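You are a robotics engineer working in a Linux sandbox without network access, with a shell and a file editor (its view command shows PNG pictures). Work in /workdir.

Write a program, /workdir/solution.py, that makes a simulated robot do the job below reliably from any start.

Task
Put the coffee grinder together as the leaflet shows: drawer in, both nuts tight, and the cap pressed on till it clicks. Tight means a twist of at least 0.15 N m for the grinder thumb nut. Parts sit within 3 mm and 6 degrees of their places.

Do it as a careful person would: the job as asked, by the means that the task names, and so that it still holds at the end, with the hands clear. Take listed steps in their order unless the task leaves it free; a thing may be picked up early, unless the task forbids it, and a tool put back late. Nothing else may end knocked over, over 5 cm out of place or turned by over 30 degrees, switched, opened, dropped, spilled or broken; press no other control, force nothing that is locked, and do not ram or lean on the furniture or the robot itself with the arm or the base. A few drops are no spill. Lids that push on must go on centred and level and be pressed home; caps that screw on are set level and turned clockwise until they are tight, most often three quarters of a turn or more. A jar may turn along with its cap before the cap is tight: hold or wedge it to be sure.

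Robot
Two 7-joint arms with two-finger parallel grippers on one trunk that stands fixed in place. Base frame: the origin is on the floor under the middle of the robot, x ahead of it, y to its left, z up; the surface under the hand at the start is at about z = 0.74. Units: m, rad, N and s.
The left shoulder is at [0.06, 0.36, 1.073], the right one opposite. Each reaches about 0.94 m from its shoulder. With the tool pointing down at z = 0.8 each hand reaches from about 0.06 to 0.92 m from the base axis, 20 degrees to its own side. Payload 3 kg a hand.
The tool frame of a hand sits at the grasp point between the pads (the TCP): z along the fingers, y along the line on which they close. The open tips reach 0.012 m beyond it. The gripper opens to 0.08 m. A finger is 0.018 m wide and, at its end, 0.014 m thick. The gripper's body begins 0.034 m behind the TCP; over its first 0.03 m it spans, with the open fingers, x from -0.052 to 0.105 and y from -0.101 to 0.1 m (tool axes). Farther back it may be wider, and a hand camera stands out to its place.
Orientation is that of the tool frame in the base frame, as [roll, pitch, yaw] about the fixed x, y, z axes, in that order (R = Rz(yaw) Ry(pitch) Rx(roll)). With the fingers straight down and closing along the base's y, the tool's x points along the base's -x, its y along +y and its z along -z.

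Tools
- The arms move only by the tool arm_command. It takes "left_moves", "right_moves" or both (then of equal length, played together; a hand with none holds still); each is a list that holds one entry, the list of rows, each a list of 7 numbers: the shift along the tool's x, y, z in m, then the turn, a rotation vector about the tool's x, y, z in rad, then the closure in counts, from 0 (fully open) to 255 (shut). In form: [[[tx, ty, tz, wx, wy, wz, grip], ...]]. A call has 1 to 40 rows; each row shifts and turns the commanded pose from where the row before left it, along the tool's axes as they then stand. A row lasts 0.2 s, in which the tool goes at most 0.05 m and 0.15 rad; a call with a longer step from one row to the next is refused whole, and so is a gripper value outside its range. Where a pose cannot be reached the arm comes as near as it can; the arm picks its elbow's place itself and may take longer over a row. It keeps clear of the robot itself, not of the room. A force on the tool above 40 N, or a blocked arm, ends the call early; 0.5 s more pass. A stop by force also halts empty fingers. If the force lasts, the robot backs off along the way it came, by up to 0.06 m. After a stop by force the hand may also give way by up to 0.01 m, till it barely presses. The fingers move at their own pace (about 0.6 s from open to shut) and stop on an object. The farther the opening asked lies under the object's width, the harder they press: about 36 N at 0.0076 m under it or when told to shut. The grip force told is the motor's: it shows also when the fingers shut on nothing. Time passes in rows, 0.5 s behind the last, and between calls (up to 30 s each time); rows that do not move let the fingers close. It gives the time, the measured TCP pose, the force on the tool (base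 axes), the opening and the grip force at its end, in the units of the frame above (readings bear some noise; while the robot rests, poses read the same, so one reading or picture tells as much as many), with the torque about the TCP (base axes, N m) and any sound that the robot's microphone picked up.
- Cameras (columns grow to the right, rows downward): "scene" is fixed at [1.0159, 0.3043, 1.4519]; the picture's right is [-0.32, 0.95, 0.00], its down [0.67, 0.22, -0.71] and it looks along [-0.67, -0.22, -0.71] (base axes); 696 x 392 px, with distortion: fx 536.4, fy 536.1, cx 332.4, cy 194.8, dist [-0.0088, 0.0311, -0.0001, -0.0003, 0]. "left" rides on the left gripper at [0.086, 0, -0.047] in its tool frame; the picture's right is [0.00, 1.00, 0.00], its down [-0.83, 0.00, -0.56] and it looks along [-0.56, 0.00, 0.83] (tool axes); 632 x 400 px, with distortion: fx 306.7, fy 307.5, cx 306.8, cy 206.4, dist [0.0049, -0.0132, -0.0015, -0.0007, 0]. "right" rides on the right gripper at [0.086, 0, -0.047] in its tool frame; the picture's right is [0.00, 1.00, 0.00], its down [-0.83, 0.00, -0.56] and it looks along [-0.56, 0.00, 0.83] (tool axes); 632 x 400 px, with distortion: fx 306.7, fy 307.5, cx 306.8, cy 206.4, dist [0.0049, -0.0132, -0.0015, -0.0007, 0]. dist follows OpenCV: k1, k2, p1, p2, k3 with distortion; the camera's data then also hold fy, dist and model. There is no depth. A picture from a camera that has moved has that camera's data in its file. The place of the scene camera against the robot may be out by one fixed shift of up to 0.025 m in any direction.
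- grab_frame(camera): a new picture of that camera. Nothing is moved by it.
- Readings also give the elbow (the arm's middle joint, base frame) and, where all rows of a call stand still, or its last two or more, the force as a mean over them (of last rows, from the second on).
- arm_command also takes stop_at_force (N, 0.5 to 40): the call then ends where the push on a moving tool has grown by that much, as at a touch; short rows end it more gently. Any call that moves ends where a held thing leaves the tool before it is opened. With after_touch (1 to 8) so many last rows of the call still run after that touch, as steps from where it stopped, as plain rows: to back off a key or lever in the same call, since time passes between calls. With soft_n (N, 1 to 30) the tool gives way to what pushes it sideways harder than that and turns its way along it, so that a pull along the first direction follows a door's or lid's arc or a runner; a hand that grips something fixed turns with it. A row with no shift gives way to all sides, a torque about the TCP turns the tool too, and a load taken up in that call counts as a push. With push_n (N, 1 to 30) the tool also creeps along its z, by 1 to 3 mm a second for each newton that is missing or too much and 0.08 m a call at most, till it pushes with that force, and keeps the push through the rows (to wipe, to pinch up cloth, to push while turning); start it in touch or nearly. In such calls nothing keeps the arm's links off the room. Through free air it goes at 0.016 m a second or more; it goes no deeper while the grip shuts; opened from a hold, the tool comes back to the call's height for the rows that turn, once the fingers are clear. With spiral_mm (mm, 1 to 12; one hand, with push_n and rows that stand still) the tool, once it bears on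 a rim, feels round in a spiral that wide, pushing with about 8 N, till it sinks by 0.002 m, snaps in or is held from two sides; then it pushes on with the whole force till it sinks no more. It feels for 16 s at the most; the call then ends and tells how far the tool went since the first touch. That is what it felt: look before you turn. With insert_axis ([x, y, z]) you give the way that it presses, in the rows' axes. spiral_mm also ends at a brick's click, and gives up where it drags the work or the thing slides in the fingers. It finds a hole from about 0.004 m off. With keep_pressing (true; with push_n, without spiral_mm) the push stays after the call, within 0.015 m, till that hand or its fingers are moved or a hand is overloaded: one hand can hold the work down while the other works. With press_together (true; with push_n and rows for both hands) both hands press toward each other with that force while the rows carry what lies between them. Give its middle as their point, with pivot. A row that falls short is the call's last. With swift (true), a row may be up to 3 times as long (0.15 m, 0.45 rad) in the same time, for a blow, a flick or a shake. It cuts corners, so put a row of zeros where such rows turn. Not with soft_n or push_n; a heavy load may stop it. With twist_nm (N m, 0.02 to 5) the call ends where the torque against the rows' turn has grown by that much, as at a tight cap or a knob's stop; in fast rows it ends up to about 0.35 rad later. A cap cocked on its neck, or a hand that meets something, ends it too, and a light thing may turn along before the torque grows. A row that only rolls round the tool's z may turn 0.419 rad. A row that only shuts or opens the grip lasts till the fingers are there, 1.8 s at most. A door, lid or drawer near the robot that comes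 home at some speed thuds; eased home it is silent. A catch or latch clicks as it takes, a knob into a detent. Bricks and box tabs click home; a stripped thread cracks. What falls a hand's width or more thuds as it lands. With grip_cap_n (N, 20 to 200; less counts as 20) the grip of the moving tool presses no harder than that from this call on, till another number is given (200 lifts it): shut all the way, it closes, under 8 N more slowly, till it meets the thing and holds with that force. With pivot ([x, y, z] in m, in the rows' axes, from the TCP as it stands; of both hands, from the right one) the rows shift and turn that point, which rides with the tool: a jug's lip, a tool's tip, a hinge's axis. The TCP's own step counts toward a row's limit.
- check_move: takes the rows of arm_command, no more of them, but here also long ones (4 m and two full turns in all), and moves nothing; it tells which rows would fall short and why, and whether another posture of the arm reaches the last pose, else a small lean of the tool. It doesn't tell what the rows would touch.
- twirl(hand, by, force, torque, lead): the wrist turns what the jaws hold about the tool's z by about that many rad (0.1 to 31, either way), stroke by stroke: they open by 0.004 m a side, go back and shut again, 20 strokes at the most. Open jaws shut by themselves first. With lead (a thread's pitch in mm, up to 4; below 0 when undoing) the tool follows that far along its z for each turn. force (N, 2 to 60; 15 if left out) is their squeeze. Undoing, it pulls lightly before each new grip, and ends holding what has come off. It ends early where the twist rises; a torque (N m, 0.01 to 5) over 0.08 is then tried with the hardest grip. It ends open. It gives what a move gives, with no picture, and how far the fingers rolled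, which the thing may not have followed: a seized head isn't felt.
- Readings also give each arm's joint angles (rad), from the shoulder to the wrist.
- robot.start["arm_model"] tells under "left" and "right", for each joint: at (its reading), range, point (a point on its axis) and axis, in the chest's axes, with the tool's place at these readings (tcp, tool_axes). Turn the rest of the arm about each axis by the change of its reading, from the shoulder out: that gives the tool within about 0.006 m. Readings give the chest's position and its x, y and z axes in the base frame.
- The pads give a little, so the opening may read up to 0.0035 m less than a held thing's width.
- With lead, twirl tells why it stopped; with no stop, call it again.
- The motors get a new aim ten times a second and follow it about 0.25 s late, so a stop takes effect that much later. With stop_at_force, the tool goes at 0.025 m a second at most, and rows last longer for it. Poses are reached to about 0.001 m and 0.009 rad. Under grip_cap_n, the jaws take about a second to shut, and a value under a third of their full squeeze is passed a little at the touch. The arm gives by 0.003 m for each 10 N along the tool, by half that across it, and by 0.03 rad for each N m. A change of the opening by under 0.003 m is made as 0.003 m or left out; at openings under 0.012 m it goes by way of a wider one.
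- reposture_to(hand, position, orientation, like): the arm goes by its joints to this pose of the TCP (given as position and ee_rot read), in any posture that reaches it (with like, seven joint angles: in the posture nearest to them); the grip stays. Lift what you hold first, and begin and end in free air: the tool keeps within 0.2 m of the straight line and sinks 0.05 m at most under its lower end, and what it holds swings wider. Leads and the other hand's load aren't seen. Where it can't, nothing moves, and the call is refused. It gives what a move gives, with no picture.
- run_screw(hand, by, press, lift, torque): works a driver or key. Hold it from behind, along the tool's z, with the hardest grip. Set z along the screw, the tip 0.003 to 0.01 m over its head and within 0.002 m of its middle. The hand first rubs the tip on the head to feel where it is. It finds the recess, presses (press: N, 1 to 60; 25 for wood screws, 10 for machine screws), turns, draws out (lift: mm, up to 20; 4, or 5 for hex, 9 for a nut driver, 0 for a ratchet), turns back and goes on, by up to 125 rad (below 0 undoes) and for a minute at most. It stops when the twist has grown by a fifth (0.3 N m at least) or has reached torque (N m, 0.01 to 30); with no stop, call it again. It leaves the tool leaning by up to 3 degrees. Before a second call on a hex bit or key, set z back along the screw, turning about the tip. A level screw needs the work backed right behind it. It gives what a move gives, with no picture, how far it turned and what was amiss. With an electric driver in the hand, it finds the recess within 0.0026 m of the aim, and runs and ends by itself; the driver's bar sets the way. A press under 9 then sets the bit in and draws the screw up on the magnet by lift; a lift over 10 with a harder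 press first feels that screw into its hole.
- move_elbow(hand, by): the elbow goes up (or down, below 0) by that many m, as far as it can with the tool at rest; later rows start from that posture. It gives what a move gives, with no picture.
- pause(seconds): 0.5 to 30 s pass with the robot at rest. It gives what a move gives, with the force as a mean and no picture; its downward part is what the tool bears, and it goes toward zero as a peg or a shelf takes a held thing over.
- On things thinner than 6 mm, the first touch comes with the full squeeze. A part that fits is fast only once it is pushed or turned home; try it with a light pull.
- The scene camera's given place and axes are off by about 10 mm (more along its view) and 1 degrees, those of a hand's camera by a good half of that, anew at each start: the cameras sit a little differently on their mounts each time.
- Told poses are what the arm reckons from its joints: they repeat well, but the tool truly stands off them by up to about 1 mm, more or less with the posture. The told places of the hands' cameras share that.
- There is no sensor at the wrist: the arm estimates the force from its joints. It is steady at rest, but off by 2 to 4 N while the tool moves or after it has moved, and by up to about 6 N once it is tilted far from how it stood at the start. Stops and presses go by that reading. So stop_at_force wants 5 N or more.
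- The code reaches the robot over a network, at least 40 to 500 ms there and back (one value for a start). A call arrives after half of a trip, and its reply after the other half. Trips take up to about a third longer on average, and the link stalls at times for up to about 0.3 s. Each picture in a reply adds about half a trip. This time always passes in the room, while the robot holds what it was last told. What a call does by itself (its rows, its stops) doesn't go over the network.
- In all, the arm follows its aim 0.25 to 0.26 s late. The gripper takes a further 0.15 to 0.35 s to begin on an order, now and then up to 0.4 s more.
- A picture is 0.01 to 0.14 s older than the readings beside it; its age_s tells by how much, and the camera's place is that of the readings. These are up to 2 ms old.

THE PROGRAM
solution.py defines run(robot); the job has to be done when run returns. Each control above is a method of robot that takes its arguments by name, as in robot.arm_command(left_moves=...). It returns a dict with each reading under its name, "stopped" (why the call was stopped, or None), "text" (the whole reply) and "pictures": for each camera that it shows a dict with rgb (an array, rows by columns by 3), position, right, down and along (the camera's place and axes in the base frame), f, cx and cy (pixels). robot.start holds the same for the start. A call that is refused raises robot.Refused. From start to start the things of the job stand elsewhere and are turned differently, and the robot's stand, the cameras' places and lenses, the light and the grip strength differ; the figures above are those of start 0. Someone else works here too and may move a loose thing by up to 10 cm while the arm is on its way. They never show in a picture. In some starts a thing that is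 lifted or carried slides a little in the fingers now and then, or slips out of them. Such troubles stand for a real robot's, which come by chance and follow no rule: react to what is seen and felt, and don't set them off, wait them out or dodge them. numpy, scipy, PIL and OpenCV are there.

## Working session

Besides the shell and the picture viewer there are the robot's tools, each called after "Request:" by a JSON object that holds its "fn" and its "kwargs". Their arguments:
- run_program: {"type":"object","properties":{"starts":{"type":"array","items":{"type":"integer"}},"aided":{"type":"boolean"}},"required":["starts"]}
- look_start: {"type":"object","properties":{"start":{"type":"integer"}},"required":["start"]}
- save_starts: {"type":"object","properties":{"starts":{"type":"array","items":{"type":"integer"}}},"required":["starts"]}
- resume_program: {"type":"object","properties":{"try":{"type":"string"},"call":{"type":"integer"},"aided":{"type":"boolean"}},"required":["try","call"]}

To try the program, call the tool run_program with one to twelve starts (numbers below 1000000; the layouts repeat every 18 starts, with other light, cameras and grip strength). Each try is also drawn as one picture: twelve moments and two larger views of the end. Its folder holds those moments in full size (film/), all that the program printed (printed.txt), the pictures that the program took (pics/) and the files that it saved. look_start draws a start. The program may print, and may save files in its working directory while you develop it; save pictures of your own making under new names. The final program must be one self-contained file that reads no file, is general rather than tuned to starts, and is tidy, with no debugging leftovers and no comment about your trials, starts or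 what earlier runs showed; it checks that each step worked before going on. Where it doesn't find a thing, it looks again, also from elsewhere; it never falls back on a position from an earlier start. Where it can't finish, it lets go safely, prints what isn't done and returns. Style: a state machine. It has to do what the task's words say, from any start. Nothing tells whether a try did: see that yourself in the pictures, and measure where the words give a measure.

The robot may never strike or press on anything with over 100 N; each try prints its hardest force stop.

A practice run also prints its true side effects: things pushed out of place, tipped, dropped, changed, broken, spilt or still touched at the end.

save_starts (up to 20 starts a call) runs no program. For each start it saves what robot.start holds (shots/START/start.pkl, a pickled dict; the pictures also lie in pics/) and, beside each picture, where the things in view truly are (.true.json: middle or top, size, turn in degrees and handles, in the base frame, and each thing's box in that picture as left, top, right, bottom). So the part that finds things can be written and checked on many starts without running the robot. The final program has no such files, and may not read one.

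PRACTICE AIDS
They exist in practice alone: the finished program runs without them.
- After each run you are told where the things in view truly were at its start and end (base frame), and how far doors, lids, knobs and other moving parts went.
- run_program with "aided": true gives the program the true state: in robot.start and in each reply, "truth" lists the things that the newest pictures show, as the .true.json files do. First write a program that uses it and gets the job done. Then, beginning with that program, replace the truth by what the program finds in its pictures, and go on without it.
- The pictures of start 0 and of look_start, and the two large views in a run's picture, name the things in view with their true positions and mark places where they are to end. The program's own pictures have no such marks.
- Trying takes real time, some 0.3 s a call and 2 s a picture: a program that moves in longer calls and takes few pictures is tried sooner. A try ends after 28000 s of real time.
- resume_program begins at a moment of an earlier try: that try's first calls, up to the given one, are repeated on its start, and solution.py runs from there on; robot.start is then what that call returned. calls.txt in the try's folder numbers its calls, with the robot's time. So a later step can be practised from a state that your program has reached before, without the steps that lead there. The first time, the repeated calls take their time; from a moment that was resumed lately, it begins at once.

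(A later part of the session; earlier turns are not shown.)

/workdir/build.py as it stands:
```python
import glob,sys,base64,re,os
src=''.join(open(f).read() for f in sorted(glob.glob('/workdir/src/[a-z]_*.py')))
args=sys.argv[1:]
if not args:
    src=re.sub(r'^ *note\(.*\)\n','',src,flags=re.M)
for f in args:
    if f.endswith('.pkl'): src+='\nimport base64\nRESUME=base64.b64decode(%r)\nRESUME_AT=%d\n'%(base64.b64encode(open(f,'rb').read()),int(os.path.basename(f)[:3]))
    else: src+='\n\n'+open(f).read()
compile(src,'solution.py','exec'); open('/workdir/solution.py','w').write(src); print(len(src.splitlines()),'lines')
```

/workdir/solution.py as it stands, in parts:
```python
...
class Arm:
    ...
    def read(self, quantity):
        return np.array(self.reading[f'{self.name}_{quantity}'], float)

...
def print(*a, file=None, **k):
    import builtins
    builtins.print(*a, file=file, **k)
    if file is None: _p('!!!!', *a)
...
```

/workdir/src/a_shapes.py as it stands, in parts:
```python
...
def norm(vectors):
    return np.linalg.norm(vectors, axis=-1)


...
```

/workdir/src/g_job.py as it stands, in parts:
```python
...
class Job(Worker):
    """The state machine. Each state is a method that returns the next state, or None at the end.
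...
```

```bash
cd /workdir && cat > x_stop.py <<'P'
_choose = Job.choose
def _choose_stop(self):
    if 'nut 1' in self.done: return None
    return _choose(self)
_choose_stop.__name__ = 'choose'
Job.choose = _choose_stop
P
python3 build.py x_log.py runs/033_start110/snaps/151_recover.pkl x_stop.py; sed -n 148,156p runs/033_start110/calls.txt | cut -c1-150
```

```text
2813 lines
148 286.9 s arm_command
149 290.9 s arm_command
150 291.0 s grab_frame
151 294.4 s arm_command
152 297.2 s arm_command
153 301.6 s arm_command
154 301.6 s grab_frame
155 306.9 s arm_command
156 306.9 s grab_frame
```

Request:
{"fn": "resume_program", "kwargs": {"try": "033_start110", "call": 151, "aided": true}}

```text
start 110: the program ran to its end; ended at 416 s after 71 calls; force stops 0; side effects: none; picture: runs/034_start110/film.png
truly, at the start (base frame, m): grinder case middle [0.515, -0.011, 0.805], turned 176.0 degrees; grounds drawer middle [0.551, 0.136, 0.758], turned 44.0 degrees; grinding ring middle [0.291, 0.16, 0.752], turned 0.0 degrees; grinder spindle middle [0.636, -0.048, 0.798], turned -167.0 degrees; brass hopper middle [0.742, 0.073, 0.758], turned -145.0 degrees; green bridge middle [0.369, -0.05, 0.756], turned 171.0 degrees; black spacer middle [0.35, 0.22, 0.75], turned 33.0 degrees; grinder crank middle [0.39, 0.104, 0.759], turned 12.0 degrees; grinder thumb nut middle [0.435, 0.229, 0.747], turned 161.0 degrees; grinder thumb nut middle [0.376, 0.02, 0.747], turned 154.0 degrees; red dome cap middle [0.411, 0.166, 0.748], turned 105.0 degrees; grinder leaflet middle [0.51, -0.194, 0.873], turned 180.0 degrees; spindle block middle [0.636, -0.048, 0.75], turned -167.0 degrees; bridge rest middle [0.369, -0.05, 0.746], turned 171.0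 degrees; box leaflet middle [0.58, -0.406, 0.873], turned 0.0 degrees; centre cap middle [0.82, -0.025, 0.748], turned 180.0 degrees
truly, at the end (base frame, m): grinder case middle [0.515, -0.012, 0.805], turned 176.0 degrees; grounds drawer middle [0.516, 0.018, 0.768], turned 176.0 degrees; grinding ring middle [0.516, -0.009, 0.812], turned -23.0 degrees; grinder spindle middle [0.516, -0.009, 0.852], turned -109.0 degrees; brass hopper middle [0.516, -0.01, 0.83], turned -110.0 degrees; green bridge middle [0.515, -0.009, 0.856], turned -4.0 degrees; black spacer middle [0.35, 0.22, 0.75], turned 33.0 degrees; grinder crank middle [0.39, 0.104, 0.759], turned 12.0 degrees; grinder thumb nut middle [0.435, 0.229, 0.747], turned 161.0 degrees; grinder thumb nut middle [0.565, -0.014, 0.867], turned 168.0 degrees; red dome cap middle [0.411, 0.166, 0.748], turned 105.0 degrees; spindle block middle [0.636, -0.048, 0.75], turned -167.0 degrees; grinder leaflet middle [0.51, -0.194, 0.873], turned 180.0 degrees; bridge rest middle [0.369, -0.049, 0.746], turned 171.0 degrees; centre cap middle [0.82, -0.025, 0.748], turned 180.0 degrees; short hour hand middle [0.854, -0.085, 0.745], turned -180.0 degrees
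```

```bash
cd /workdir; ./lg 034_start110 151 200 | cut -c1-150 | head -50; cat runs/034_start110/printed.txt
```

```text
151 == recover bridge t 294.4 real 588
153 feel short 0.1 [1.1 -1.3 -1.8] gap 26.3 z 187.9
157 fit case 0.72 [515.3 -10.3 740 0 0 176.1] | [-0.2 -0.8 -0.5] tilt 0 dyaw -0.1
157 == check bridge t 307.1 real 612
158 fit case 0.72 [515.2 -9.7 740 0 0 176.3] | [-0.1 -1.3 -0.5] tilt 0 dyaw -0.3
158 fit bridge 0.72 [515.8 -9. 853.8 -0.2 0.7 176.4] | [0.2 -1.1 -1.8] tilt 0 dyaw 179.6
158 CHECK bridge [-0.2 -0.6 -0.6 0.4 -0.3 0.]
158 CHECK bridge [-0.2 -0.6 -0.6 0.4 -0.3 0.]
158 == choose bridge t 307.1 real 614
158 == pick nut 1 t 307.1 real 614
158 plan right tilt -0 tip 0 drop 0 cost 0.5 
160 fit nut 1 0.82 [375.9 20.1 740 0 0 -26.5] | [0.1 -0.1 -0.1] tilt 0
160 shift [0.6 0.1 0.]
162 feel short 0.2 [1.2 -0.3 1.5] gap 37.4 z 16.5
163 fit nut 1 0.77 [376. 20.5 740.2 0 0 -24.6] | [0 -0.5 -0.2] tilt 0
163 miss [0.3 0.3 0.]
166 == insert nut 1 t 320.2 real 640
168 held nut 1 0.89 [0.1 0 0 0 0.2 -0.] | [-0.1 -0.3 0.] tilt 0
168 fit case 0.60 [515.3 -10.2 740.1 0 0 176.2] | [-0.2 -0.8 -0.6] tilt 0 dyaw -0.2
169 feel short -0.2 [1.3 -0.5 0.7] gap 22.6 z 152.2
170 held nut 1 0.84 [0 0 0 0 0.2 -0.] | [-0.2 -0.8 0.1] tilt 1
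170 fit case 0.65 [515.2 -10.3 740.2 0 0 176.2] | [-0.1 -0.7 -0.7] tilt 0 dyaw -0.2
171 feel short -0.4 [0.8 0.5 0.1] gap 22.6 z 148.7
172 feel short 1.1 [-0.3 0.2 3.] gap 22.6 z 142.3
172 entered 125.86584603165385
173 == run_down nut 1 t 330.7 real 678
176 stroke [565.3 -13.9 881.6] [0.7 0.7 -1.3] [17. 0 -25.] 18.5
179 stroke [565.1 -14. 880.8] [1.2 -0.2 -0.2] [27. 13. -9.] 18.5
182 stroke [565.2 -13.8 879.9] [-0.5 0.2 -0.4] [13. -16. -11.] 18.3
185 stroke [565.1 -13.5 878.8] [1. 0.6 -0.5] [3. 5. -12.] 18.8
188 stroke [565.3 -13.7 878.1] [0.9 -0.7 -0.2] [22. 6. -20.] 18.6
191 stroke [565.3 -14. 878.2] [3.9 -0.2 0.] [16. 4. -10.] 16.7
194 stroke [565.1 -13.6 876.9] [0.6 0.1 0.6] [11. -9. -20.] 19.2
197 stroke [565.4 -14.5 876.5] [3.1 -1.1 -0.3] [-10 6. -6.] 19.0
197 == tighten nut 1 t 394.6 real 840
```

```bash
cd /workdir && python3 build.py && awk 'length>100' solution.py | wc -l; grep -n "note\b\|note(" solution.py | head; python3 -m pyflakes solution.py 2>&1 | head; python3 - <<'P'
import ast,re,collections
s=open('/workdir/solution.py').read()
t=ast.parse(s)
names=collections.Counter(re.findall(r'[A-Za-z_]\w*',s))
defs=set()
for n in ast.walk(t):
    if isinstance(n,(ast.FunctionDef,ast.ClassDef)): defs.add(n.name)
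    if isinstance(n,ast.Name) and isinstance(n.ctx,ast.Store): defs.add(n.id)
    if isinstance(n,ast.alias): defs.add((n.asname or n.name).split('.')[0])
    if isinstance(n,ast.Attribute) and isinstance(n.ctx,ast.Store): defs.add(n.attr)
print([d for d in defs if names[d]<2])
P
sed -n 1,40p solution.py; cp solution.py final_v1.py
```

```text
2687 lines
0
python3.13: No module named pyflakes
[]
"""Puts the coffee grinder together, step by step as its leaflet shows.

The hand cameras calibrate themselves on a survey of the table. Each part is found by matching
a solid model of it to the pictures, carried with a grasp that is clear and in reach at both
ends, lined up by sight, set in by touch and then checked. A state machine runs the steps.
"""
import contextlib
import copy
import functools
import itertools
from dataclasses import dataclass, field, replace

import cv2
import numpy as np
from scipy.ndimage import maximum_filter1d
from scipy.optimize import least_squares
from scipy.spatial import cKDTree
from scipy.spatial.transform import Rotation

MM = 0.001
UP = np.array([0.0, 0.0, 1.0])


class Trouble(Exception):
    """A step did not go as planned; the state machine decides how to go on."""


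# Pictures that show too little may also leave a computation without an answer.
FAULTS = (Trouble, ValueError, LookupError, cv2.error)


# ---------------------------------------------------------------------------------------------
# Poses and solids
# ---------------------------------------------------------------------------------------------

def pose_of(position=(0, 0, 0), turn=(0, 0, 0)):
    """The 4 x 4 pose with this position and rotation vector."""
    pose = np.eye(4)
    pose[:3, :3] = Rotation.from_rotvec(turn).as_matrix()
    pose[:3, 3] = position
```

Request:
{"fn": "run_program", "kwargs": {"starts": [128,133,139,142,149,154]}}

```text
start 128: the program ran to its end; ended at 598 s after 328 calls; force stops 0; side effects: none; picture: runs/035_start128/film.png
truly, at the start (base frame, m): grinder case middle [0.515, -0.011, 0.805], turned 176.0 degrees; grounds drawer middle [0.551, 0.136, 0.758], turned 44.0 degrees; grinding ring middle [0.291, 0.16, 0.752], turned 0.0 degrees; grinder spindle middle [0.636, -0.048, 0.798], turned -167.0 degrees; brass hopper middle [0.742, 0.073, 0.758], turned -145.0 degrees; green bridge middle [0.369, -0.05, 0.756], turned 171.0 degrees; grinder crank middle [0.39, 0.104, 0.759], turned 12.0 degrees; grinder thumb nut middle [0.435, 0.229, 0.747], turned 161.0 degrees; grinder thumb nut middle [0.376, 0.02, 0.747], turned 154.0 degrees; red dome cap middle [0.411, 0.166, 0.748], turned 105.0 degrees; grinder leaflet middle [0.51, -0.194, 0.873], turned 180.0 degrees; bridge rest middle [0.369, -0.05, 0.746], turned 171.0 degrees; spindle block middle [0.636, -0.048, 0.75], turned -167.0 degrees; centre cap middle [0.82, -0.025, 0.748], turned 180.0 degrees; box leaflet middle [0.58, -0.406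, 0.873], turned 0.0 degrees
truly, at the end (base frame, m): grinder case middle [0.514, -0.01, 0.805], turned 168.0 degrees; grounds drawer middle [0.52, 0.02, 0.768], turned 169.0 degrees; grinding ring middle [0.515, -0.009, 0.812], turned -32.0 degrees; grinder spindle middle [0.516, -0.008, 0.853], turned -118.0 degrees; brass hopper middle [0.515, -0.009, 0.83], turned -115.0 degrees; green bridge middle [0.515, -0.009, 0.856], turned -11.0 degrees; black spacer middle [0.516, -0.008, 0.87], turned 129.0 degrees; grinder crank middle [0.478, 0.0, 0.897], turned 169.0 degrees; grinder thumb nut middle [0.466, 0.002, 0.867], turned 150.0 degrees; grinder thumb nut middle [0.564, -0.018, 0.867], turned 159.0 degrees; red dome cap middle [0.515, -0.007, 0.905], turned 94.0 degrees
drawer: the drawer has to be set right on the table first

start 133: the program ran to its end; ended at 715 s after 391 calls; force stops 0; side effects: none; picture: runs/035_start133/film.png
truly, at the start (base frame, m): grinder case middle [0.515, -0.103, 0.805], turned -7.0 degrees; grounds drawer middle [0.554, 0.115, 0.758], turned -12.0 degrees; grinding ring middle [0.36, 0.109, 0.752], turned -123.0 degrees; grinder spindle middle [0.643, -0.136, 0.798], turned -174.0 degrees; brass hopper middle [0.665, -0.008, 0.758], turned 107.0 degrees; green bridge middle [0.334, -0.12, 0.756], turned -179.0 degrees; black spacer middle [0.266, 0.018, 0.75], turned 72.0 degrees; grinder crank middle [0.683, 0.094, 0.759], turned -40.0 degrees; grinder thumb nut middle [0.526, 0.014, 0.747], turned -33.0 degrees; grinder thumb nut middle [0.372, -0.037, 0.747], turned -65.0 degrees; red dome cap middle [0.352, 0.031, 0.748], turned -95.0 degrees; grinder leaflet middle [0.514,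 -0.29, 0.873], turned 179.0 degrees; spindle block middle [0.643, -0.136, 0.75], turned -174.0 degrees; bridge rest middle [0.334, -0.12, 0.746], turned -179.0 degrees; box leaflet middle [0.58, -0.506, 0.873], turned 0.0 degrees; centre cap middle [0.82, -0.125, 0.748], turned 180.0 degrees
truly, at the end (base frame, m): grinder case middle [0.543, -0.019, 0.805], turned -173.0 degrees; grounds drawer middle [0.539, 0.011, 0.768], turned -173.0 degrees; grinding ring middle [0.544, -0.017, 0.812], turned -165.0 degrees; grinder spindle middle [0.543, -0.016, 0.853], turned -170.0 degrees; brass hopper middle [0.544, -0.017, 0.83], turned -113.0 degrees; green bridge middle [0.544, -0.017, 0.856], turned -173.0 degrees; black spacer middle [0.543, -0.016, 0.87], turned 73.0 degrees; grinder crank middle [0.505, -0.021, 0.896], turned -173.0 degrees; grinder thumb nut middle [0.592, -0.011, 0.867], turned 180.0 degrees; grinder thumb nut middle [0.493, -0.023, 0.867], turned -65.0 degrees; red dome cap middle [0.542, -0.016, 0.905], turned -112.0 degrees
spacer: the spacer is not where it was

start 139: the program ran to its end; ended at 801 s after 373 calls; force stops 0; side effects: none; picture: runs/035_start139/film.png
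truly, at the start (base frame, m): grinder case middle [0.556, -0.099, 0.805], turned 173.0 degrees; grounds drawer middle [0.61, 0.071, 0.758], turned -68.0 degrees; grinding ring middle [0.717, 0.07, 0.752], turned 105.0 degrees; grinder spindle middle [0.717, -0.153, 0.798], turned 179.0 degrees; brass hopper middle [0.747, -0.034, 0.758], turned 84.0 degrees; green bridge middle [0.365, -0.115, 0.756], turned -158.0 degrees; black spacer middle [0.32, -0.188, 0.75], turned 51.0 degrees; grinder crank middle [0.385, 0.074, 0.759], turned -153.0 degrees; grinder thumb nut middle [0.373, -0.02, 0.747], turned 143.0 degrees; grinder thumb nut middle [0.437, -0.009, 0.747], turned -100.0 degrees; red dome cap middle [0.489, 0.075, 0.748], turned 87.0 degrees; grinder leaflet middle [0.593, -0.296, 0.873], turned -180.0 degrees; bridge rest middle [0.365, -0.115, 0.746], turned -158.0 degrees; box leaflet middle [0.63, -0.506, 0.873], turned 0.0 degrees; spindle block middle [0.717, -0.153, 0.75], turned 179.0 degrees
truly, at the end (base frame, m): grinder case middle [0.552, -0.103, 0.805], turned 159.0 degrees; grounds drawer middle [0.563, -0.074, 0.768], turned 159.0 degrees; grinding ring middle [0.552, -0.101, 0.812], turned 108.0 degrees; grinder spindle middle [0.553, -0.101, 0.852], turned -100.0 degrees; brass hopper middle [0.553, -0.101, 0.83], turned 67.0 degrees; green bridge middle [0.552, -0.101, 0.856], turned 159.0 degrees; black spacer middle [0.553, -0.102, 0.87], turned 73.0 degrees; grinder crank middle [0.518, -0.087, 0.897], turned 158.0 degrees; grinder thumb nut middle [0.506, -0.083, 0.867], turned 60.0 degrees; grinder thumb nut middle [0.599, -0.119, 0.867], turned -94.0 degrees; red dome cap middle [0.553, -0.101, 0.905], turned 82.0 degrees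; red tin middle [0.36, -0.637, 0.75], turned -5.0 degrees
hopper: the move was stopped: stopped in row 4 (left hand): the held thing left the tool; the commanded pose is now the measured one
hopper: the hopper has to be set right on the table first

start 142: the program ran to its end; ended at 709 s after 353 calls; force stops 0; side effects: none; picture: runs/035_start142/film.png
truly, at the start (base frame, m): grinder case middle [0.514, -0.064, 0.805], turned -174.0 degrees; grounds drawer middle [0.458, 0.111, 0.758], turned 72.0 degrees; grinding ring middle [0.339, 0.054, 0.752], turned -104.0 degrees; grinder spindle middle [0.64, -0.093, 0.798], turned -172.0 degrees; brass hopper middle [0.773, -0.019, 0.758], turned 9.0 degrees; green bridge middle [0.328, -0.151, 0.756], turned 180.0 degrees; black spacer middle [0.552, 0.064, 0.75], turned 169.0 degrees; grinder crank middle [0.671, 0.047, 0.759], turned -103.0 degrees; grinder thumb nut middle [0.364, -0.02, 0.747], turned 175.0 degrees; red dome cap middle [0.616, 0.024, 0.748], turned -71.0 degrees; grinder leaflet middle [0.516, -0.293, 0.873], turned 179.0 degrees; spindle block middle [0.64, -0.093, 0.75], turned -172.0 degrees; box leaflet middle [0.58, -0.506, 0.873], turned 0.0 degrees; bridge rest middle [0.328, -0.151, 0.746], turned 180.0 degrees
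truly, at the end (base frame, m): grinder case middle [0.514, -0.068, 0.805], turned -175.0 degrees; grounds drawer middle [0.512, -0.038, 0.768], turned -175.0 degrees; grinding ring middle [0.515, -0.065, 0.812], turned -140.0 degrees; grinder spindle middle [0.514, -0.065, 0.853], turned -177.0 degrees; brass hopper middle [0.514, -0.064, 0.83], turned 19.0 degrees; green bridge middle [0.515, -0.065, 0.856], turned 5.0 degrees; black spacer middle [0.514, -0.065, 0.87], turned -137.0 degrees; grinder crank middle [0.475, -0.068, 0.896], turned -175.0 degrees; grinder thumb nut middle [0.564, -0.061, 0.867], turned 87.0 degrees; grinder thumb nut middle [0.464, -0.07, 0.867], turned -3.0 degrees; red dome cap middle [0.513, -0.064, 0.905], turned 158.0 degrees
cap: the cap is not where it was

start 149: the program ran to its end; ended at 619 s after 358 calls; force stops 0; side effects: none; picture: runs/035_start149/film.png
truly, at the start (base frame, m): grinder case middle [0.506, -0.089, 0.805], turned 177.0 degrees; grounds drawer middle [0.598, 0.102, 0.758], turned -126.0 degrees; grinding ring middle [0.347, 0.094, 0.752], turned 163.0 degrees; grinder spindle middle [0.636, -0.107, 0.798], turned 176.0 degrees; brass hopper middle [0.751, -0.036, 0.758], turned 10.0 degrees; green bridge middle [0.345, -0.135, 0.756], turned 180.0 degrees; black spacer middle [0.36, -0.044, 0.75], turned -95.0 degrees; grinder crank middle [0.294, -0.051, 0.759], turned -49.0 degrees; grinder thumb nut middle [0.405, 0.003, 0.747], turned -166.0 degrees; red dome cap middle [0.502, 0.087, 0.748], turned 19.0 degrees; grinder leaflet middle [0.51, -0.293, 0.873], turned -179.0 degrees; box leaflet middle [0.58, -0.506, 0.873], turned 0.0 degrees; spindle block middle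 [0.636, -0.107, 0.75], turned 176.0 degrees; bridge rest middle [0.345, -0.135, 0.746], turned 180.0 degrees; enamel clock face middle [0.845, -0.325, 0.754], turned 180.0 degrees; dial rest middle [0.845, -0.325, 0.746], turned 180.0 degrees
truly, at the end (base frame, m): grinder case middle [0.506, -0.117, 0.805], turned -169.0 degrees; grounds drawer middle [0.499, -0.087, 0.768], turned -169.0 degrees; grinding ring middle [0.506, -0.114, 0.812], turned 126.0 degrees; grinder spindle middle [0.505, -0.114, 0.853], turned 145.0 degrees; brass hopper middle [0.505, -0.114, 0.83], turned -21.0 degrees; green bridge middle [0.506, -0.114, 0.856], turned 11.0 degrees; black spacer middle [0.505, -0.114, 0.87], turned -42.0 degrees; grinder crank middle [0.468, -0.122, 0.896], turned -168.0 degrees; grinder thumb nut middle [0.456, -0.124, 0.867], turned 74.0 degrees; grinder thumb nut middle [0.554, -0.105, 0.867], turned 158.0 degrees; red dome cap middle [0.504, -0.114, 0.905], turned 1.0 degrees

start 154: the program ran to its end; ended at 664 s after 363 calls; force stops 0; side effects: none; picture: runs/035_start154/film.png
truly, at the start (base frame, m): grinder case middle [0.765, -0.032, 0.805], turned 108.0 degrees; grounds drawer middle [0.477, -0.047, 0.758], turned -65.0 degrees; grinding ring middle [0.558, -0.199, 0.752], turned 111.0 degrees; grinder spindle middle [0.647, -0.211, 0.798], turned -151.0 degrees; brass hopper middle [0.789, -0.19, 0.758], turned 161.0 degrees; green bridge middle [0.387, -0.232, 0.756], turned -164.0 degrees; black spacer middle [0.626, -0.103, 0.75], turned 128.0 degrees; grinder crank middle [0.345, 0.021, 0.759], turned 155.0 degrees; grinder thumb nut middle [0.643, -0.029, 0.747], turned 153.0 degrees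; grinder thumb nut middle [0.556, -0.134, 0.747], turned 130.0 degrees; red dome cap middle [0.407, -0.169, 0.748], turned -71.0 degrees; grinder leaflet middle [0.56, -0.394, 0.873], turned 180.0 degrees; spindle block middle [0.647, -0.211, 0.75], turned -151.0 degrees; bridge rest middle [0.387, -0.232, 0.746], turned -164.0 degrees; box leaflet middle [0.63, -0.606, 0.873], turned 0.0 degrees
truly, at the end (base frame, m): grinder case middle [0.659, -0.011, 0.805], turned 162.0 degrees; grounds drawer middle [0.668, 0.018, 0.768], turned 162.0 degrees; grinding ring middle [0.66, -0.009, 0.812], turned 107.0 degrees; grinder spindle middle [0.66, -0.008, 0.853], turned -21.0 degrees; brass hopper middle [0.661, -0.008, 0.83], turned 166.0 degrees; green bridge middle [0.66, -0.008, 0.856], turned -18.0 degrees; black spacer middle [0.66, -0.008, 0.87], turned 158.0 degrees; grinder crank middle [0.623, 0.003, 0.897], turned 162.0 degrees; grinder thumb nut middle [0.707, -0.024, 0.867], turned 90.0 degrees; grinder thumb nut middle [0.612, 0.007, 0.867], turned 133.0 degrees; red dome cap middle [0.658, -0.008, 0.905], turned -41.0 degrees
nut 1: the case is not where it was
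```

```bash
cd /workdir; cmp solution.py final_v1.py && echo same; for d in runs/035_*; do echo "== $d"; cat $d/printed.txt; done; ls runs/035_start128; ls runs/035_start128/film; grep -ih "click\|snap\|thud\|crack" runs/035_start128/calls.txt | head
```

```text
same
== runs/035_start128
drawer: the drawer has to be set right on the table first
== runs/035_start133
spacer: the spacer is not where it was
== runs/035_start139
hopper: the move was stopped: stopped in row 4 (left hand): the held thing left the tool; the commanded pose is now the measured one
hopper: the hopper has to be set right on the table first
== runs/035_start142
cap: the cap is not where it was
== runs/035_start149
== runs/035_start154
nut 1: the case is not where it was
calls.txt
film
film.png
pics
printed.txt
solution.py
00_0s.png
01_26s.png
02_51s.png
03_107s.png
04_138s.png
05_175s.png
06_205s.png
07_254s.png
08_321s.png
09_400s.png
10_499s.png
11_598s.png
```

View /workdir/runs/035_start139/film.png

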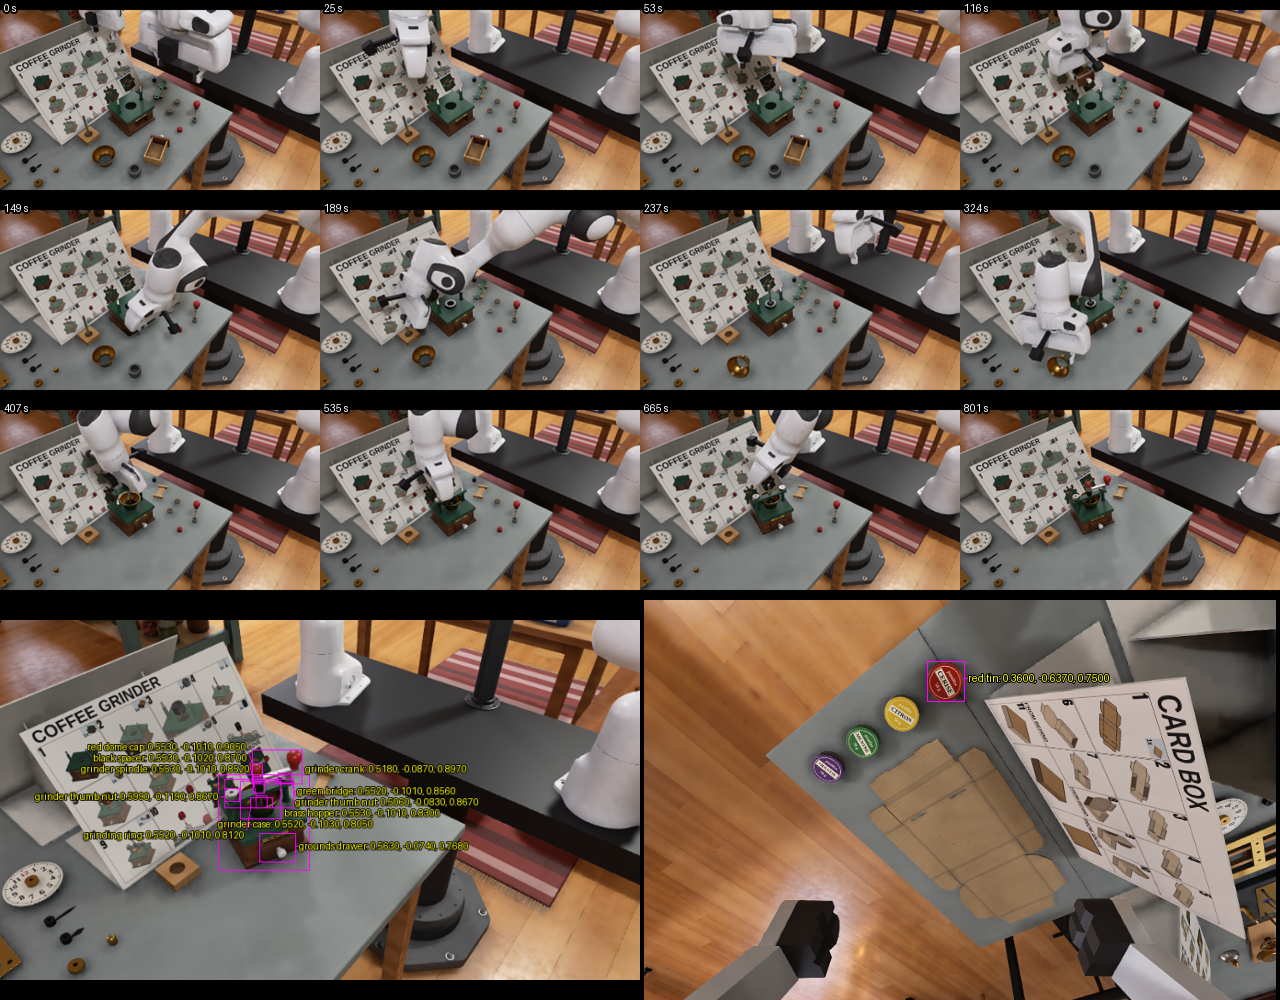

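```bash
cd /workdir && cat fin.py | head -40; cat > meas_end.py <<'P'
import sys,numpy as np
# rows: start, case x y yaw, drawer x y yaw, ring xy, spindle xy, hopper xy, bridge x y yaw, spacer xy, crank x y yaw, nut xy, nut xy, cap xy (mm)
for line in sys.stdin:
    v=[float(x) for x in line.split()]
    if not v: continue
    s,c,yaw=int(v[0]),np.array(v[1:3]),np.radians(v[3]); X=np.array([np.cos(yaw),np.sin(yaw)]); Y=np.array([-X[1],X[0]]); a=c-2*Y
    d=lambda p,e:'%.1f'%np.linalg.norm(np.array(p)-e); w=lambda t,m:'%+.0f'%((t-v[3]+m/2)%m-m/2)
    nut=lambda p:min(d(p,a+50*X),d(p,a-50*X),key=float)
    print(s,'drawer',d(v[4:6],a-28*Y),w(v[6],360),'ring',d(v[7:9],a),'spindle',d(v[9:11],a),'hopper',d(v[11:13],a),'bridge',d(v[13:15],a),w(v[15],180),'spacer',d(v[16:18],a),'crank',d(v[18:20],a+37.5*X),w(v[20],360),'nuts',nut(v[21:23]),nut(v[23:25]),'cap',d(v[25:27],a))
P
python3 meas_end.py <<'E'
128 514 -10 168 520 20 169 515 -9 516 -8 515 -9 515 -9 -11 516 -8 478 0 169 466 2 564 -18 515 -7
133 543 -19 -173 539 11 -173 544 -17 543 -16 544 -17 544 -17 -173 543 -16 505 -21 -173 592 -11 493 -23 542 -16
139 552 -103 159 563 -74 159 552 -101 553 -101 553 -101 552 -101 159 553 -102 518 -87 158 506 -83 599 -119 553 -101
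142 514 -68 -175 512 -38 -175 515 -65 514 -65 514 -64 515 -65 5 514 -65 475 -68 -175 564 -61 464 -70 513 -64
149 506 -117 -169 499 -87 -169 506 -114 505 -114 505 -114 506 -114 11 505 -114 468 -122 -168 456 -124 554 -105 504 -114
154 659 -11 162 668 18 162 660 -9 660 -8 661 -8 660 -8 -18 660 -8 623 3 162 707 -24 612 7 658 -8
E
for r in 033_start108 033_start112 033_start113 033_start118 033_start120 034_start110; do echo "== $r"; grep -E "twist |== tighten" runs/$r/log.txt | awk '{ if ($2=="==") printf "\n  %s %s: ", $4,$5; else printf "%s/%s/%s ", $3,$4,$5 }'; echo; done
```

```text
import pickle,sys,numpy as np
np.set_printoptions(precision=1,suppress=True)
for r in sys.argv[1:]:
    C=[c for c in pickle.load(open(f'runs/{r}/calls.pkl','rb')) if c and c[2].get('truth')]
    T=C[-1][2]['truth']; T=T['things'] if isinstance(T,dict) else T
    c=[t for t in T if t['name']=='grinder case'][0]; y=np.radians(c['yaw']); R=np.array([[np.cos(y),np.sin(y),0],[-np.sin(y),np.cos(y),0],[0,0,1]])
    print(r)
    for t in T:
        p=R@(np.array(t['centre'])-c['centre'])*1e3+[0,2,65.5]
        if abs(p[0])<60 and abs(p[1])<60: print('  ',t['name'],p,'tilt',t.get('tilt'),'dyaw',(t['yaw']-c['yaw']+180)%360-180, {k:v for k,v in t.items() if k not in('name','centre','tilt','yaw','box','boxes')} if '51' in r else '')
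128 drawer 0.7 +1 ring 1.1 spindle 1.6 hopper 1.1 bridge 1.1 +1 spacer 1.6 crank 0.4 +1 nuts 0.6 0.8 cap 1.2
133 drawer 0.4 +0 ring 1.2 spindle 1.0 hopper 1.2 bridge 1.2 +0 spacer 1.0 crank 0.8 +0 nuts 0.4 0.2 cap 1.3
139 drawer 1.0 +0 ring 0.7 spindle 0.3 hopper 0.3 bridge 0.7 +0 spacer 0.9 crank 0.8 -1 nuts 0.2 0.4 cap 0.3
142 drawer 0.6 +0 ring 1.5 spindle 1.0 hopper 2.0 bridge 1.5 +0 spacer 1.0 crank 1.9 +0 nuts 0.7 0.4 cap 2.2
149 drawer 1.4 +0 ring 1.1 spindle 1.2 hopper 1.2 bridge 1.1 +0 spacer 1.2 crank 0.8 +1 nuts 0.8 0.9 cap 1.9
154 drawer 0.5 +0 ring 0.4 spindle 1.2 hopper 1.8 bridge 1.2 +0 spacer 1.2 crank 1.1 +0 nuts 0.6 0.7 cap 2.0
== 033_start108

  nut 1: 0.21/0.4/0 0.15/0.4/0 0.3/0.4/0 0.27/0.7/0 0.41/2.9/0 
  nut 2: -0.0/-0.1/0 0.09/-0.1/0 0.15/-0.1/0 0.07/-0.3/0 0.29/0.0/0 0.24/0.5/0 0.28/0.5/1 -0.09/0.5/1 0.3/0.4/1 
== 033_start112

  nut 1: -0.08/0.3/0 -0.01/0.2/0 0.2/0.1/0 0.24/0.1/1 -0.01/0.1/2 -0.06/0.1/2 0.22/0.1/2 0.14/0.2/3 
  nut 2: -0.01/0.1/0 0.13/0.0/0 0.21/0.1/0 0.22/0.2/0 0.21/0.1/1 0.19/0.2/1 0.22/0.1/1 0.12/0.2/2 
== 033_start113

  nut 1: 0.02/0.9/0 0.17/0.9/0 0.2/0.9/0 0.24/0.7/0 0.18/0.8/1 0.25/0.9/1 0.37/0.7/1 
  nut 2: 0.02/-0.3/0 0.28/-0.3/0 0.22/-0.3/1 0.21/-0.3/1 0.26/-0.1/1 0.16/-0.1/2 0.2/-0.2/2 
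== 033_start118

  nut 1: -0.03/0.3/0 -0.02/0.3/0 0.23/0.3/0 0.1/0.3/1 0.06/0.2/1 0.2/0.1/1 0.27/0.2/2 0.1/0.3/2 0.12/0.3/2 0.06/0.3/2 0.15/0.3/2 0.13/0.6/3 
  nut 2: 0.01/-0.2/0 -0.05/-0.3/0 0.28/-0.3/0 0.21/-0.3/1 0.16/-0.2/1 0.26/-0.2/1 0.15/-0.3/2 0.0/-0.3/2 0.19/-0.1/2 
== 033_start120

  nut 1: -0.07/0.1/0 0.26/0.1/0 0.21/0.1/1 0.02/0.2/2 -0.05/0.2/2 0.18/0.2/3 
  nut 2: 0.0/0.5/0 -0.06/0.2/0 0.19/0.2/0 0.02/0.3/1 0.04/0.3/2 0.12/0.3/2 0.19/0.4/3 
== 034_start110

  nut 1: -0.06/0.4/0 -0.03/0.3/0 0.27/0.3/0 0.29/0.3/0 0.23/0.4/1 0.06/0.4/1 0.26/0.5/1 0.16/0.5/2 0.44/0.5/2 
```

```bash
cd /workdir && grep -n '#\|"""' solution.py | sed -n 1,175p | cut -c1-125 | grep -v -- '-------'
```

```text
1:"""Puts the coffee grinder together, step by step as its leaflet shows.
6:"""
25:    """A step did not go as planned; the state machine decides how to go on."""
28:# Pictures that show too little may also leave a computation without an answer.
33:# Poses and solids
37:    """The 4 x 4 pose with this position and rotation vector."""
85:    """Evenly spaced values from low to high, both included."""
94:    """A cuboid, given by its ranges along x, y and z in mm."""
120:        """How far each ray runs to the first face beyond skip; inf where it meets none."""
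129:    """A turned solid, given by its outline as (radius, height) in mm, from the bottom outward."""
143:        """Points and tangents of the sharp rims and of the outline seen from the eye."""
202:    """The dark mouth of a bore in a level face."""
211:    """Solids in the frame of a thing, whose origin is under its bore, at its foot."""
215:        self.period = period    # it looks the same after this turn about z; 0 if it is round
216:        self.lie, self.back = lie, inverse(lie)     # how the solids lie, if it is not upright
226:        """For each ray, the distance to the first solid that it meets, and which one that is."""
232:        """The pose in which it touches the floor over the origin after these turns (degrees)."""
279:    """A part that has fallen over. The fingers can take it across y, where it has this width, at
280:    these spots of the upright part, and tip it back by so much to its next rest (mm, degrees)."""
308:    """One step of the leaflet, in the case's frame (mm, degrees)."""
311:    mouths: tuple = ()      # heights at which the part meets a guide, and the guides
312:    slump: tuple = (0, 0)   # how far its own weight shifts and tips the part toward +x
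340:    """The case as one shape with the parts of the first so many steps."""
348:    """A shape at a pose in the base frame."""
370:        """Its pose without the slight tilt that fitting leaves; a real lean is kept."""
374:        """Which of the points this body keeps the eye from seeing."""
386:    """The two fingers at this opening, in the tool frame, grown by so many mm."""
402:# Pictures and the calibration of the hand cameras
411:    """What is learnt about one hand camera."""
418:        """The camera's told pose in the tool frame, averaged over the pictures so far."""
425:    """One picture, with the camera's pose and the fingers that stand in it."""
447:        """Pixels of points in the base frame; far outside the picture for those out of sight."""
460:        """Unit rays through these pixels, in the camera's axes."""
469:        """Which points are in the picture and hidden by nothing."""
480:        """Colours at these points, as shares of the table's colour."""
508:    """Where matched rays meet, and by how many pixels they miss each other."""
520:    """Corrects the cameras' mounts so that matched features agree; returns these as points."""
552:    """Takes each camera's measure of colour from the grey table top."""
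563:# Fitting shapes to pictures
574:    """How well colours, given as shares of the table's, agree with each of PAINTS (0 to 1)."""
580:    # From some sides, bare metal mirrors the room in a dull brown.
589:    """Painted points of a shape that an eye sees, and their paints; all in the shape's frame."""
602:    """The body's edge points that the view sees (in the body's frame), their pixels and normals."""
612:    """Offset in pixels, along each normal, of the likeliest edge, and that edge's contrast."""
629:    """Edge points of the body with the pixels where they show, sought within reach (m)."""
639:    """How far a pose may be off, along (mm) and about (degrees) three axes."""
649:    """Moves the bodies till their edges lie on those in the views.
654:    """
700:    """How well the views bear out the body's edges and its paints (0 to 1 each), and how many
701:    edge points they see."""
731:    """Maps of edges and paints at any height over a patch of the table, merged from some views."""
742:        """Two maps of the edges' doubled direction, then one for each of PAINTS."""
769:        """What the body shows from above: edge points with directions, weighted paint points."""
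790:        """The likeliest poses of a body that rests as this one does, but anywhere, at any yaw: at
791:        each of so many spots, the best one in each sector of yaws."""
825:    """The leaning leaflet as a body, with its origin amid its foot and y toward the parts."""
851:# The arms
855:BERTH = 0.3         # m that a hand keeps from the other arm's shoulder, unless it is low down
856:STRETCHED = 0.6     # rad of the elbow
861:    """Fingers down, turned about the vertical, then tilted so that the camera's side rises."""
870:    """Poses along the straight way from start (left out) to goal."""
879:    """Steps, each short enough for one row, that lead from the first pose through the others."""
887:    """One arm: its kinematics, the pose last asked of it, its fingers and its camera."""
906:        self.shunned = []       # tool poses at which something went wrong
925:        """Tool poses, joint pivots and joint axes for rows of joint angles."""
935:        """Bearing and distance of the wrist from the shoulder, and the wrist's roll."""
942:        """Elbow-up joint angles for tool poses, and their room to the joints' limits."""
961:        """The tool poses; those beside the other arm's base are drawn up and away from it."""
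970:        """Poses from start to goal on an arc about the shoulder, rolling the way the wrist can."""
988:        """The tool poses; those that would stretch the arm sink toward their floors."""
997:        """Works one of the robot's controls. Returns why it was stopped, or None."""
1012:        """Moves the tool by these steps, each in its own axes. Returns why it stopped, or None."""
1020:                self.command(steps_through([self.aim, self.tool])[:40])     # takes the order back
1026:        """Takes the tool through these poses. Returns why it was stopped, or None."""
1030:        """Sets the fingers as asked, then rolls the tool about its z while it advances along it."""
1036:        """Brings the elbow back on top, where the plans take it to be, if it has wandered."""
1044:        """Turns the shoulder to face ahead, which leaves most room before it; the tool stays."""
1053:        """Sets the opening that the next move takes the fingers to."""
1061:        """Takes a picture; later moves are reckoned from the pose that it tells."""
1069:# What is known of the table
1072:# The things in the order in which they are searched for, the most striking first.
1079:CONVINCING = 0.36       # the least merit at which a thing counts as seen
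1080:SURE = 0.62             # from this merit on, no better match is looked for
1084:    """How sure it is that the body is where its pose says (0 to 1)."""
1103:    """The height of whatever stands on the table, on a grid."""
1129:        """The greatest height within the margin of each point."""
1141:    """The things found so far, the parts already fitted, and the bare table between them."""
1147:        self.strays = set()     # things that were dropped or missed, and may lie anyhow
1148:        self.ground = None      # relief of the leaflet and of things that are no part of the job
1149:        self.table = None       # where on the relief's grid the table top is
1151:        for _ in range(2):      # the things found serve to calibrate the cameras further
1171:        """Points in a level frame at the leaflet's foot, with y counted backward."""
1176:        """The fitted parts that go wherever this thing goes."""
1180:        """Finds anew everything that is not fitted to the case."""
1211:        """The merit and the body of the best match of a loose thing in the sweep, or 0 and None.
1212:        last is the body as it was last known."""
1223:            if name == 'case':      # its front and back look much alike
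1228:            if 0.25 < score < SURE:     # it may have settled on the wrong one of two parallel edges
1231:            if score and last is not None and last.shape is shape:      # likelier to lie as it did
1242:        """The merit and the body of a thing if it leans on something, near a poor flat match."""
1261:        """Where in the sweep the thing could be, at this height above the table."""
1272:        """Fits the shape from each of these poses in turn; returns the best merit and its pose."""
1287:        """Notes where the table top is, and what stands on it besides the job's things."""
1319:        """Fits a thing to the views, beginning at this pose; returns its merit and its pose."""
1326:        """Looks for a loose thing within reach of where it was; False if it isn't there."""
1339:        """Fits a standing thing to close views; False if they don't bear it out."""
1357:# Choosing grasps and places
1362:    """How a kind of part is held (mm, degrees)."""
1364:    spots: tuple            # where the pads' middle may lie, in the part's frame
1365:    lowest: float           # the fingertips stay above this height of the part
1366:    headings: tuple = (0,)  # 0: the fingers close along the part's y; 90: along its x
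1368:    drops: tuple = (0,)     # heights above its seat at which it may be let go
1369:    leans: tuple = (0,)     # sideways leans of the hand, which then holds the part by two edges
1370:    skew: float = 0         # the closing fingers swing the part round by so much, either way
1381:        """Tool poses in the part's frame, each with a cost for how far it is from upright."""
1404:# For moves on the table there are further grips, to get a part away from beside something tall.
1410:# How the open fingers straddle the crank's knob and the cap, to nudge them.
1413:MOVE_COST = 5               # of a move that is no step of the leaflet
1414:CASE_DRIFT = 4 * MM         # the case may come to stand this far from where it was meant to
1416:PAD_MIDDLE = 6      # mm beyond the TCP
1417:HOVER = 0.05        # m above a grasp or a seat, from where the camera takes aim
1418:DRAWER_LIFT = 1.5 * MM      # the drawer goes in this far above the floor of its opening
1419:DRAWER_OUT = 90 * MM        # and sets out from this far before its seat
1421:PUSH_ROOM = 10 * MM         # the fingers that push it home come down this far before its knob
1422:SHOVE_GAP = 0.07            # of the fingers that push the case,
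1423:SHOVE_ROOM = 0.02           # which come down this far before its wall
1427:    """How far before its seat the drawer has to be let go, for the fingers to clear the case."""
1432:    """The turns about its own z that leave a shape as it is."""
1447:    """Points of the tool frame, for each of several tool poses."""
1453:# Balls that cover the elbow and the forearm, which bows out beside the wrist: how far each lies
1454:# along the forearm, the elbow's axis and the wrist's axis, and its radius.
1464:    """The centres of LINK_BALLS for rows of joint angles."""
1472:    """The cost of each tool pose by how narrowly the hand clears things; inf where it doesn't."""
1491:    """The further costs of tool poses beside the other arm's base, with the slanting ways out."""
1501:    """The cost of each tool pose by how easily the arm reaches it and the way up from it."""
1521:    """The costs of an array of tool poses, for each arm. The first of the arms is preferred."""
1532:    """How one part is taken from where it is to where it goes."""
1536:    grasp: np.ndarray       # the tool in the part's frame
1537:    pick_turn: np.ndarray   # which likeness of the part is meant where it stands,
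1538:    put_turn: np.ndarray    # and which where it goes
1544:    """The ways to handle one thing with one grip, among the other things."""
1555:        """The costs of holding it at these poses, turned so: by arm, pose, grasp and turn."""
1565:        """The costs of letting it go at the goal: by arm, drop, grasp and likeness."""
1572:        """The costs of setting it, a fallen part, down at the goal so that it comes to its next
1573:        rest. It may be let go some degrees short of that, to settle by itself."""
1581:        """The costs of sliding it, a drawer, toward its seat and pushing it home."""
1591:        """The best plan to take it from where it is to one of these puts, or None."""
1604:    """How shut fingers push the drawer in from so far out: the cost, the arm and the tool's pose
1605:    in the drawer's frame."""
1615:    """How the fingers straddle a fitted part at this pose: the cost, the arm and the tool's pose
1616:    in the part's frame."""
1625:    """The handling of a step's part, and the costs of its puts at its seat."""
1629:    if kind in ('nut', 'cap'):      # these are turned or pressed along the tool's axis
1642:        if shape.period and length < 30:    # a short one can be taken by its ends, too
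1652:    """A plan to stand a thing elsewhere on the table, with the first grip that serves, or None."""
1658:    """On the relief's grid, the distance to the table's edge, its clutter or one of the bodies."""
1665:    """Poses at which a shape has room on the table, spot by spot, the most promising first."""
1681:    """Where to stand a part, from among things as they are now, so that it can then be taken to
1683:    goal, or None."""
1710:    """The first move that brings a part on toward one of these puts: there at once, to a better
1711:    place first, or that of a neighbour out of its way. Returns the plan and its goal."""
1734:    """The next move that brings a fallen part back toward upright, and its goal on the table."""
1748:    """The move that is due, and its goal if that is on the table: a fallen part is set upright,
```

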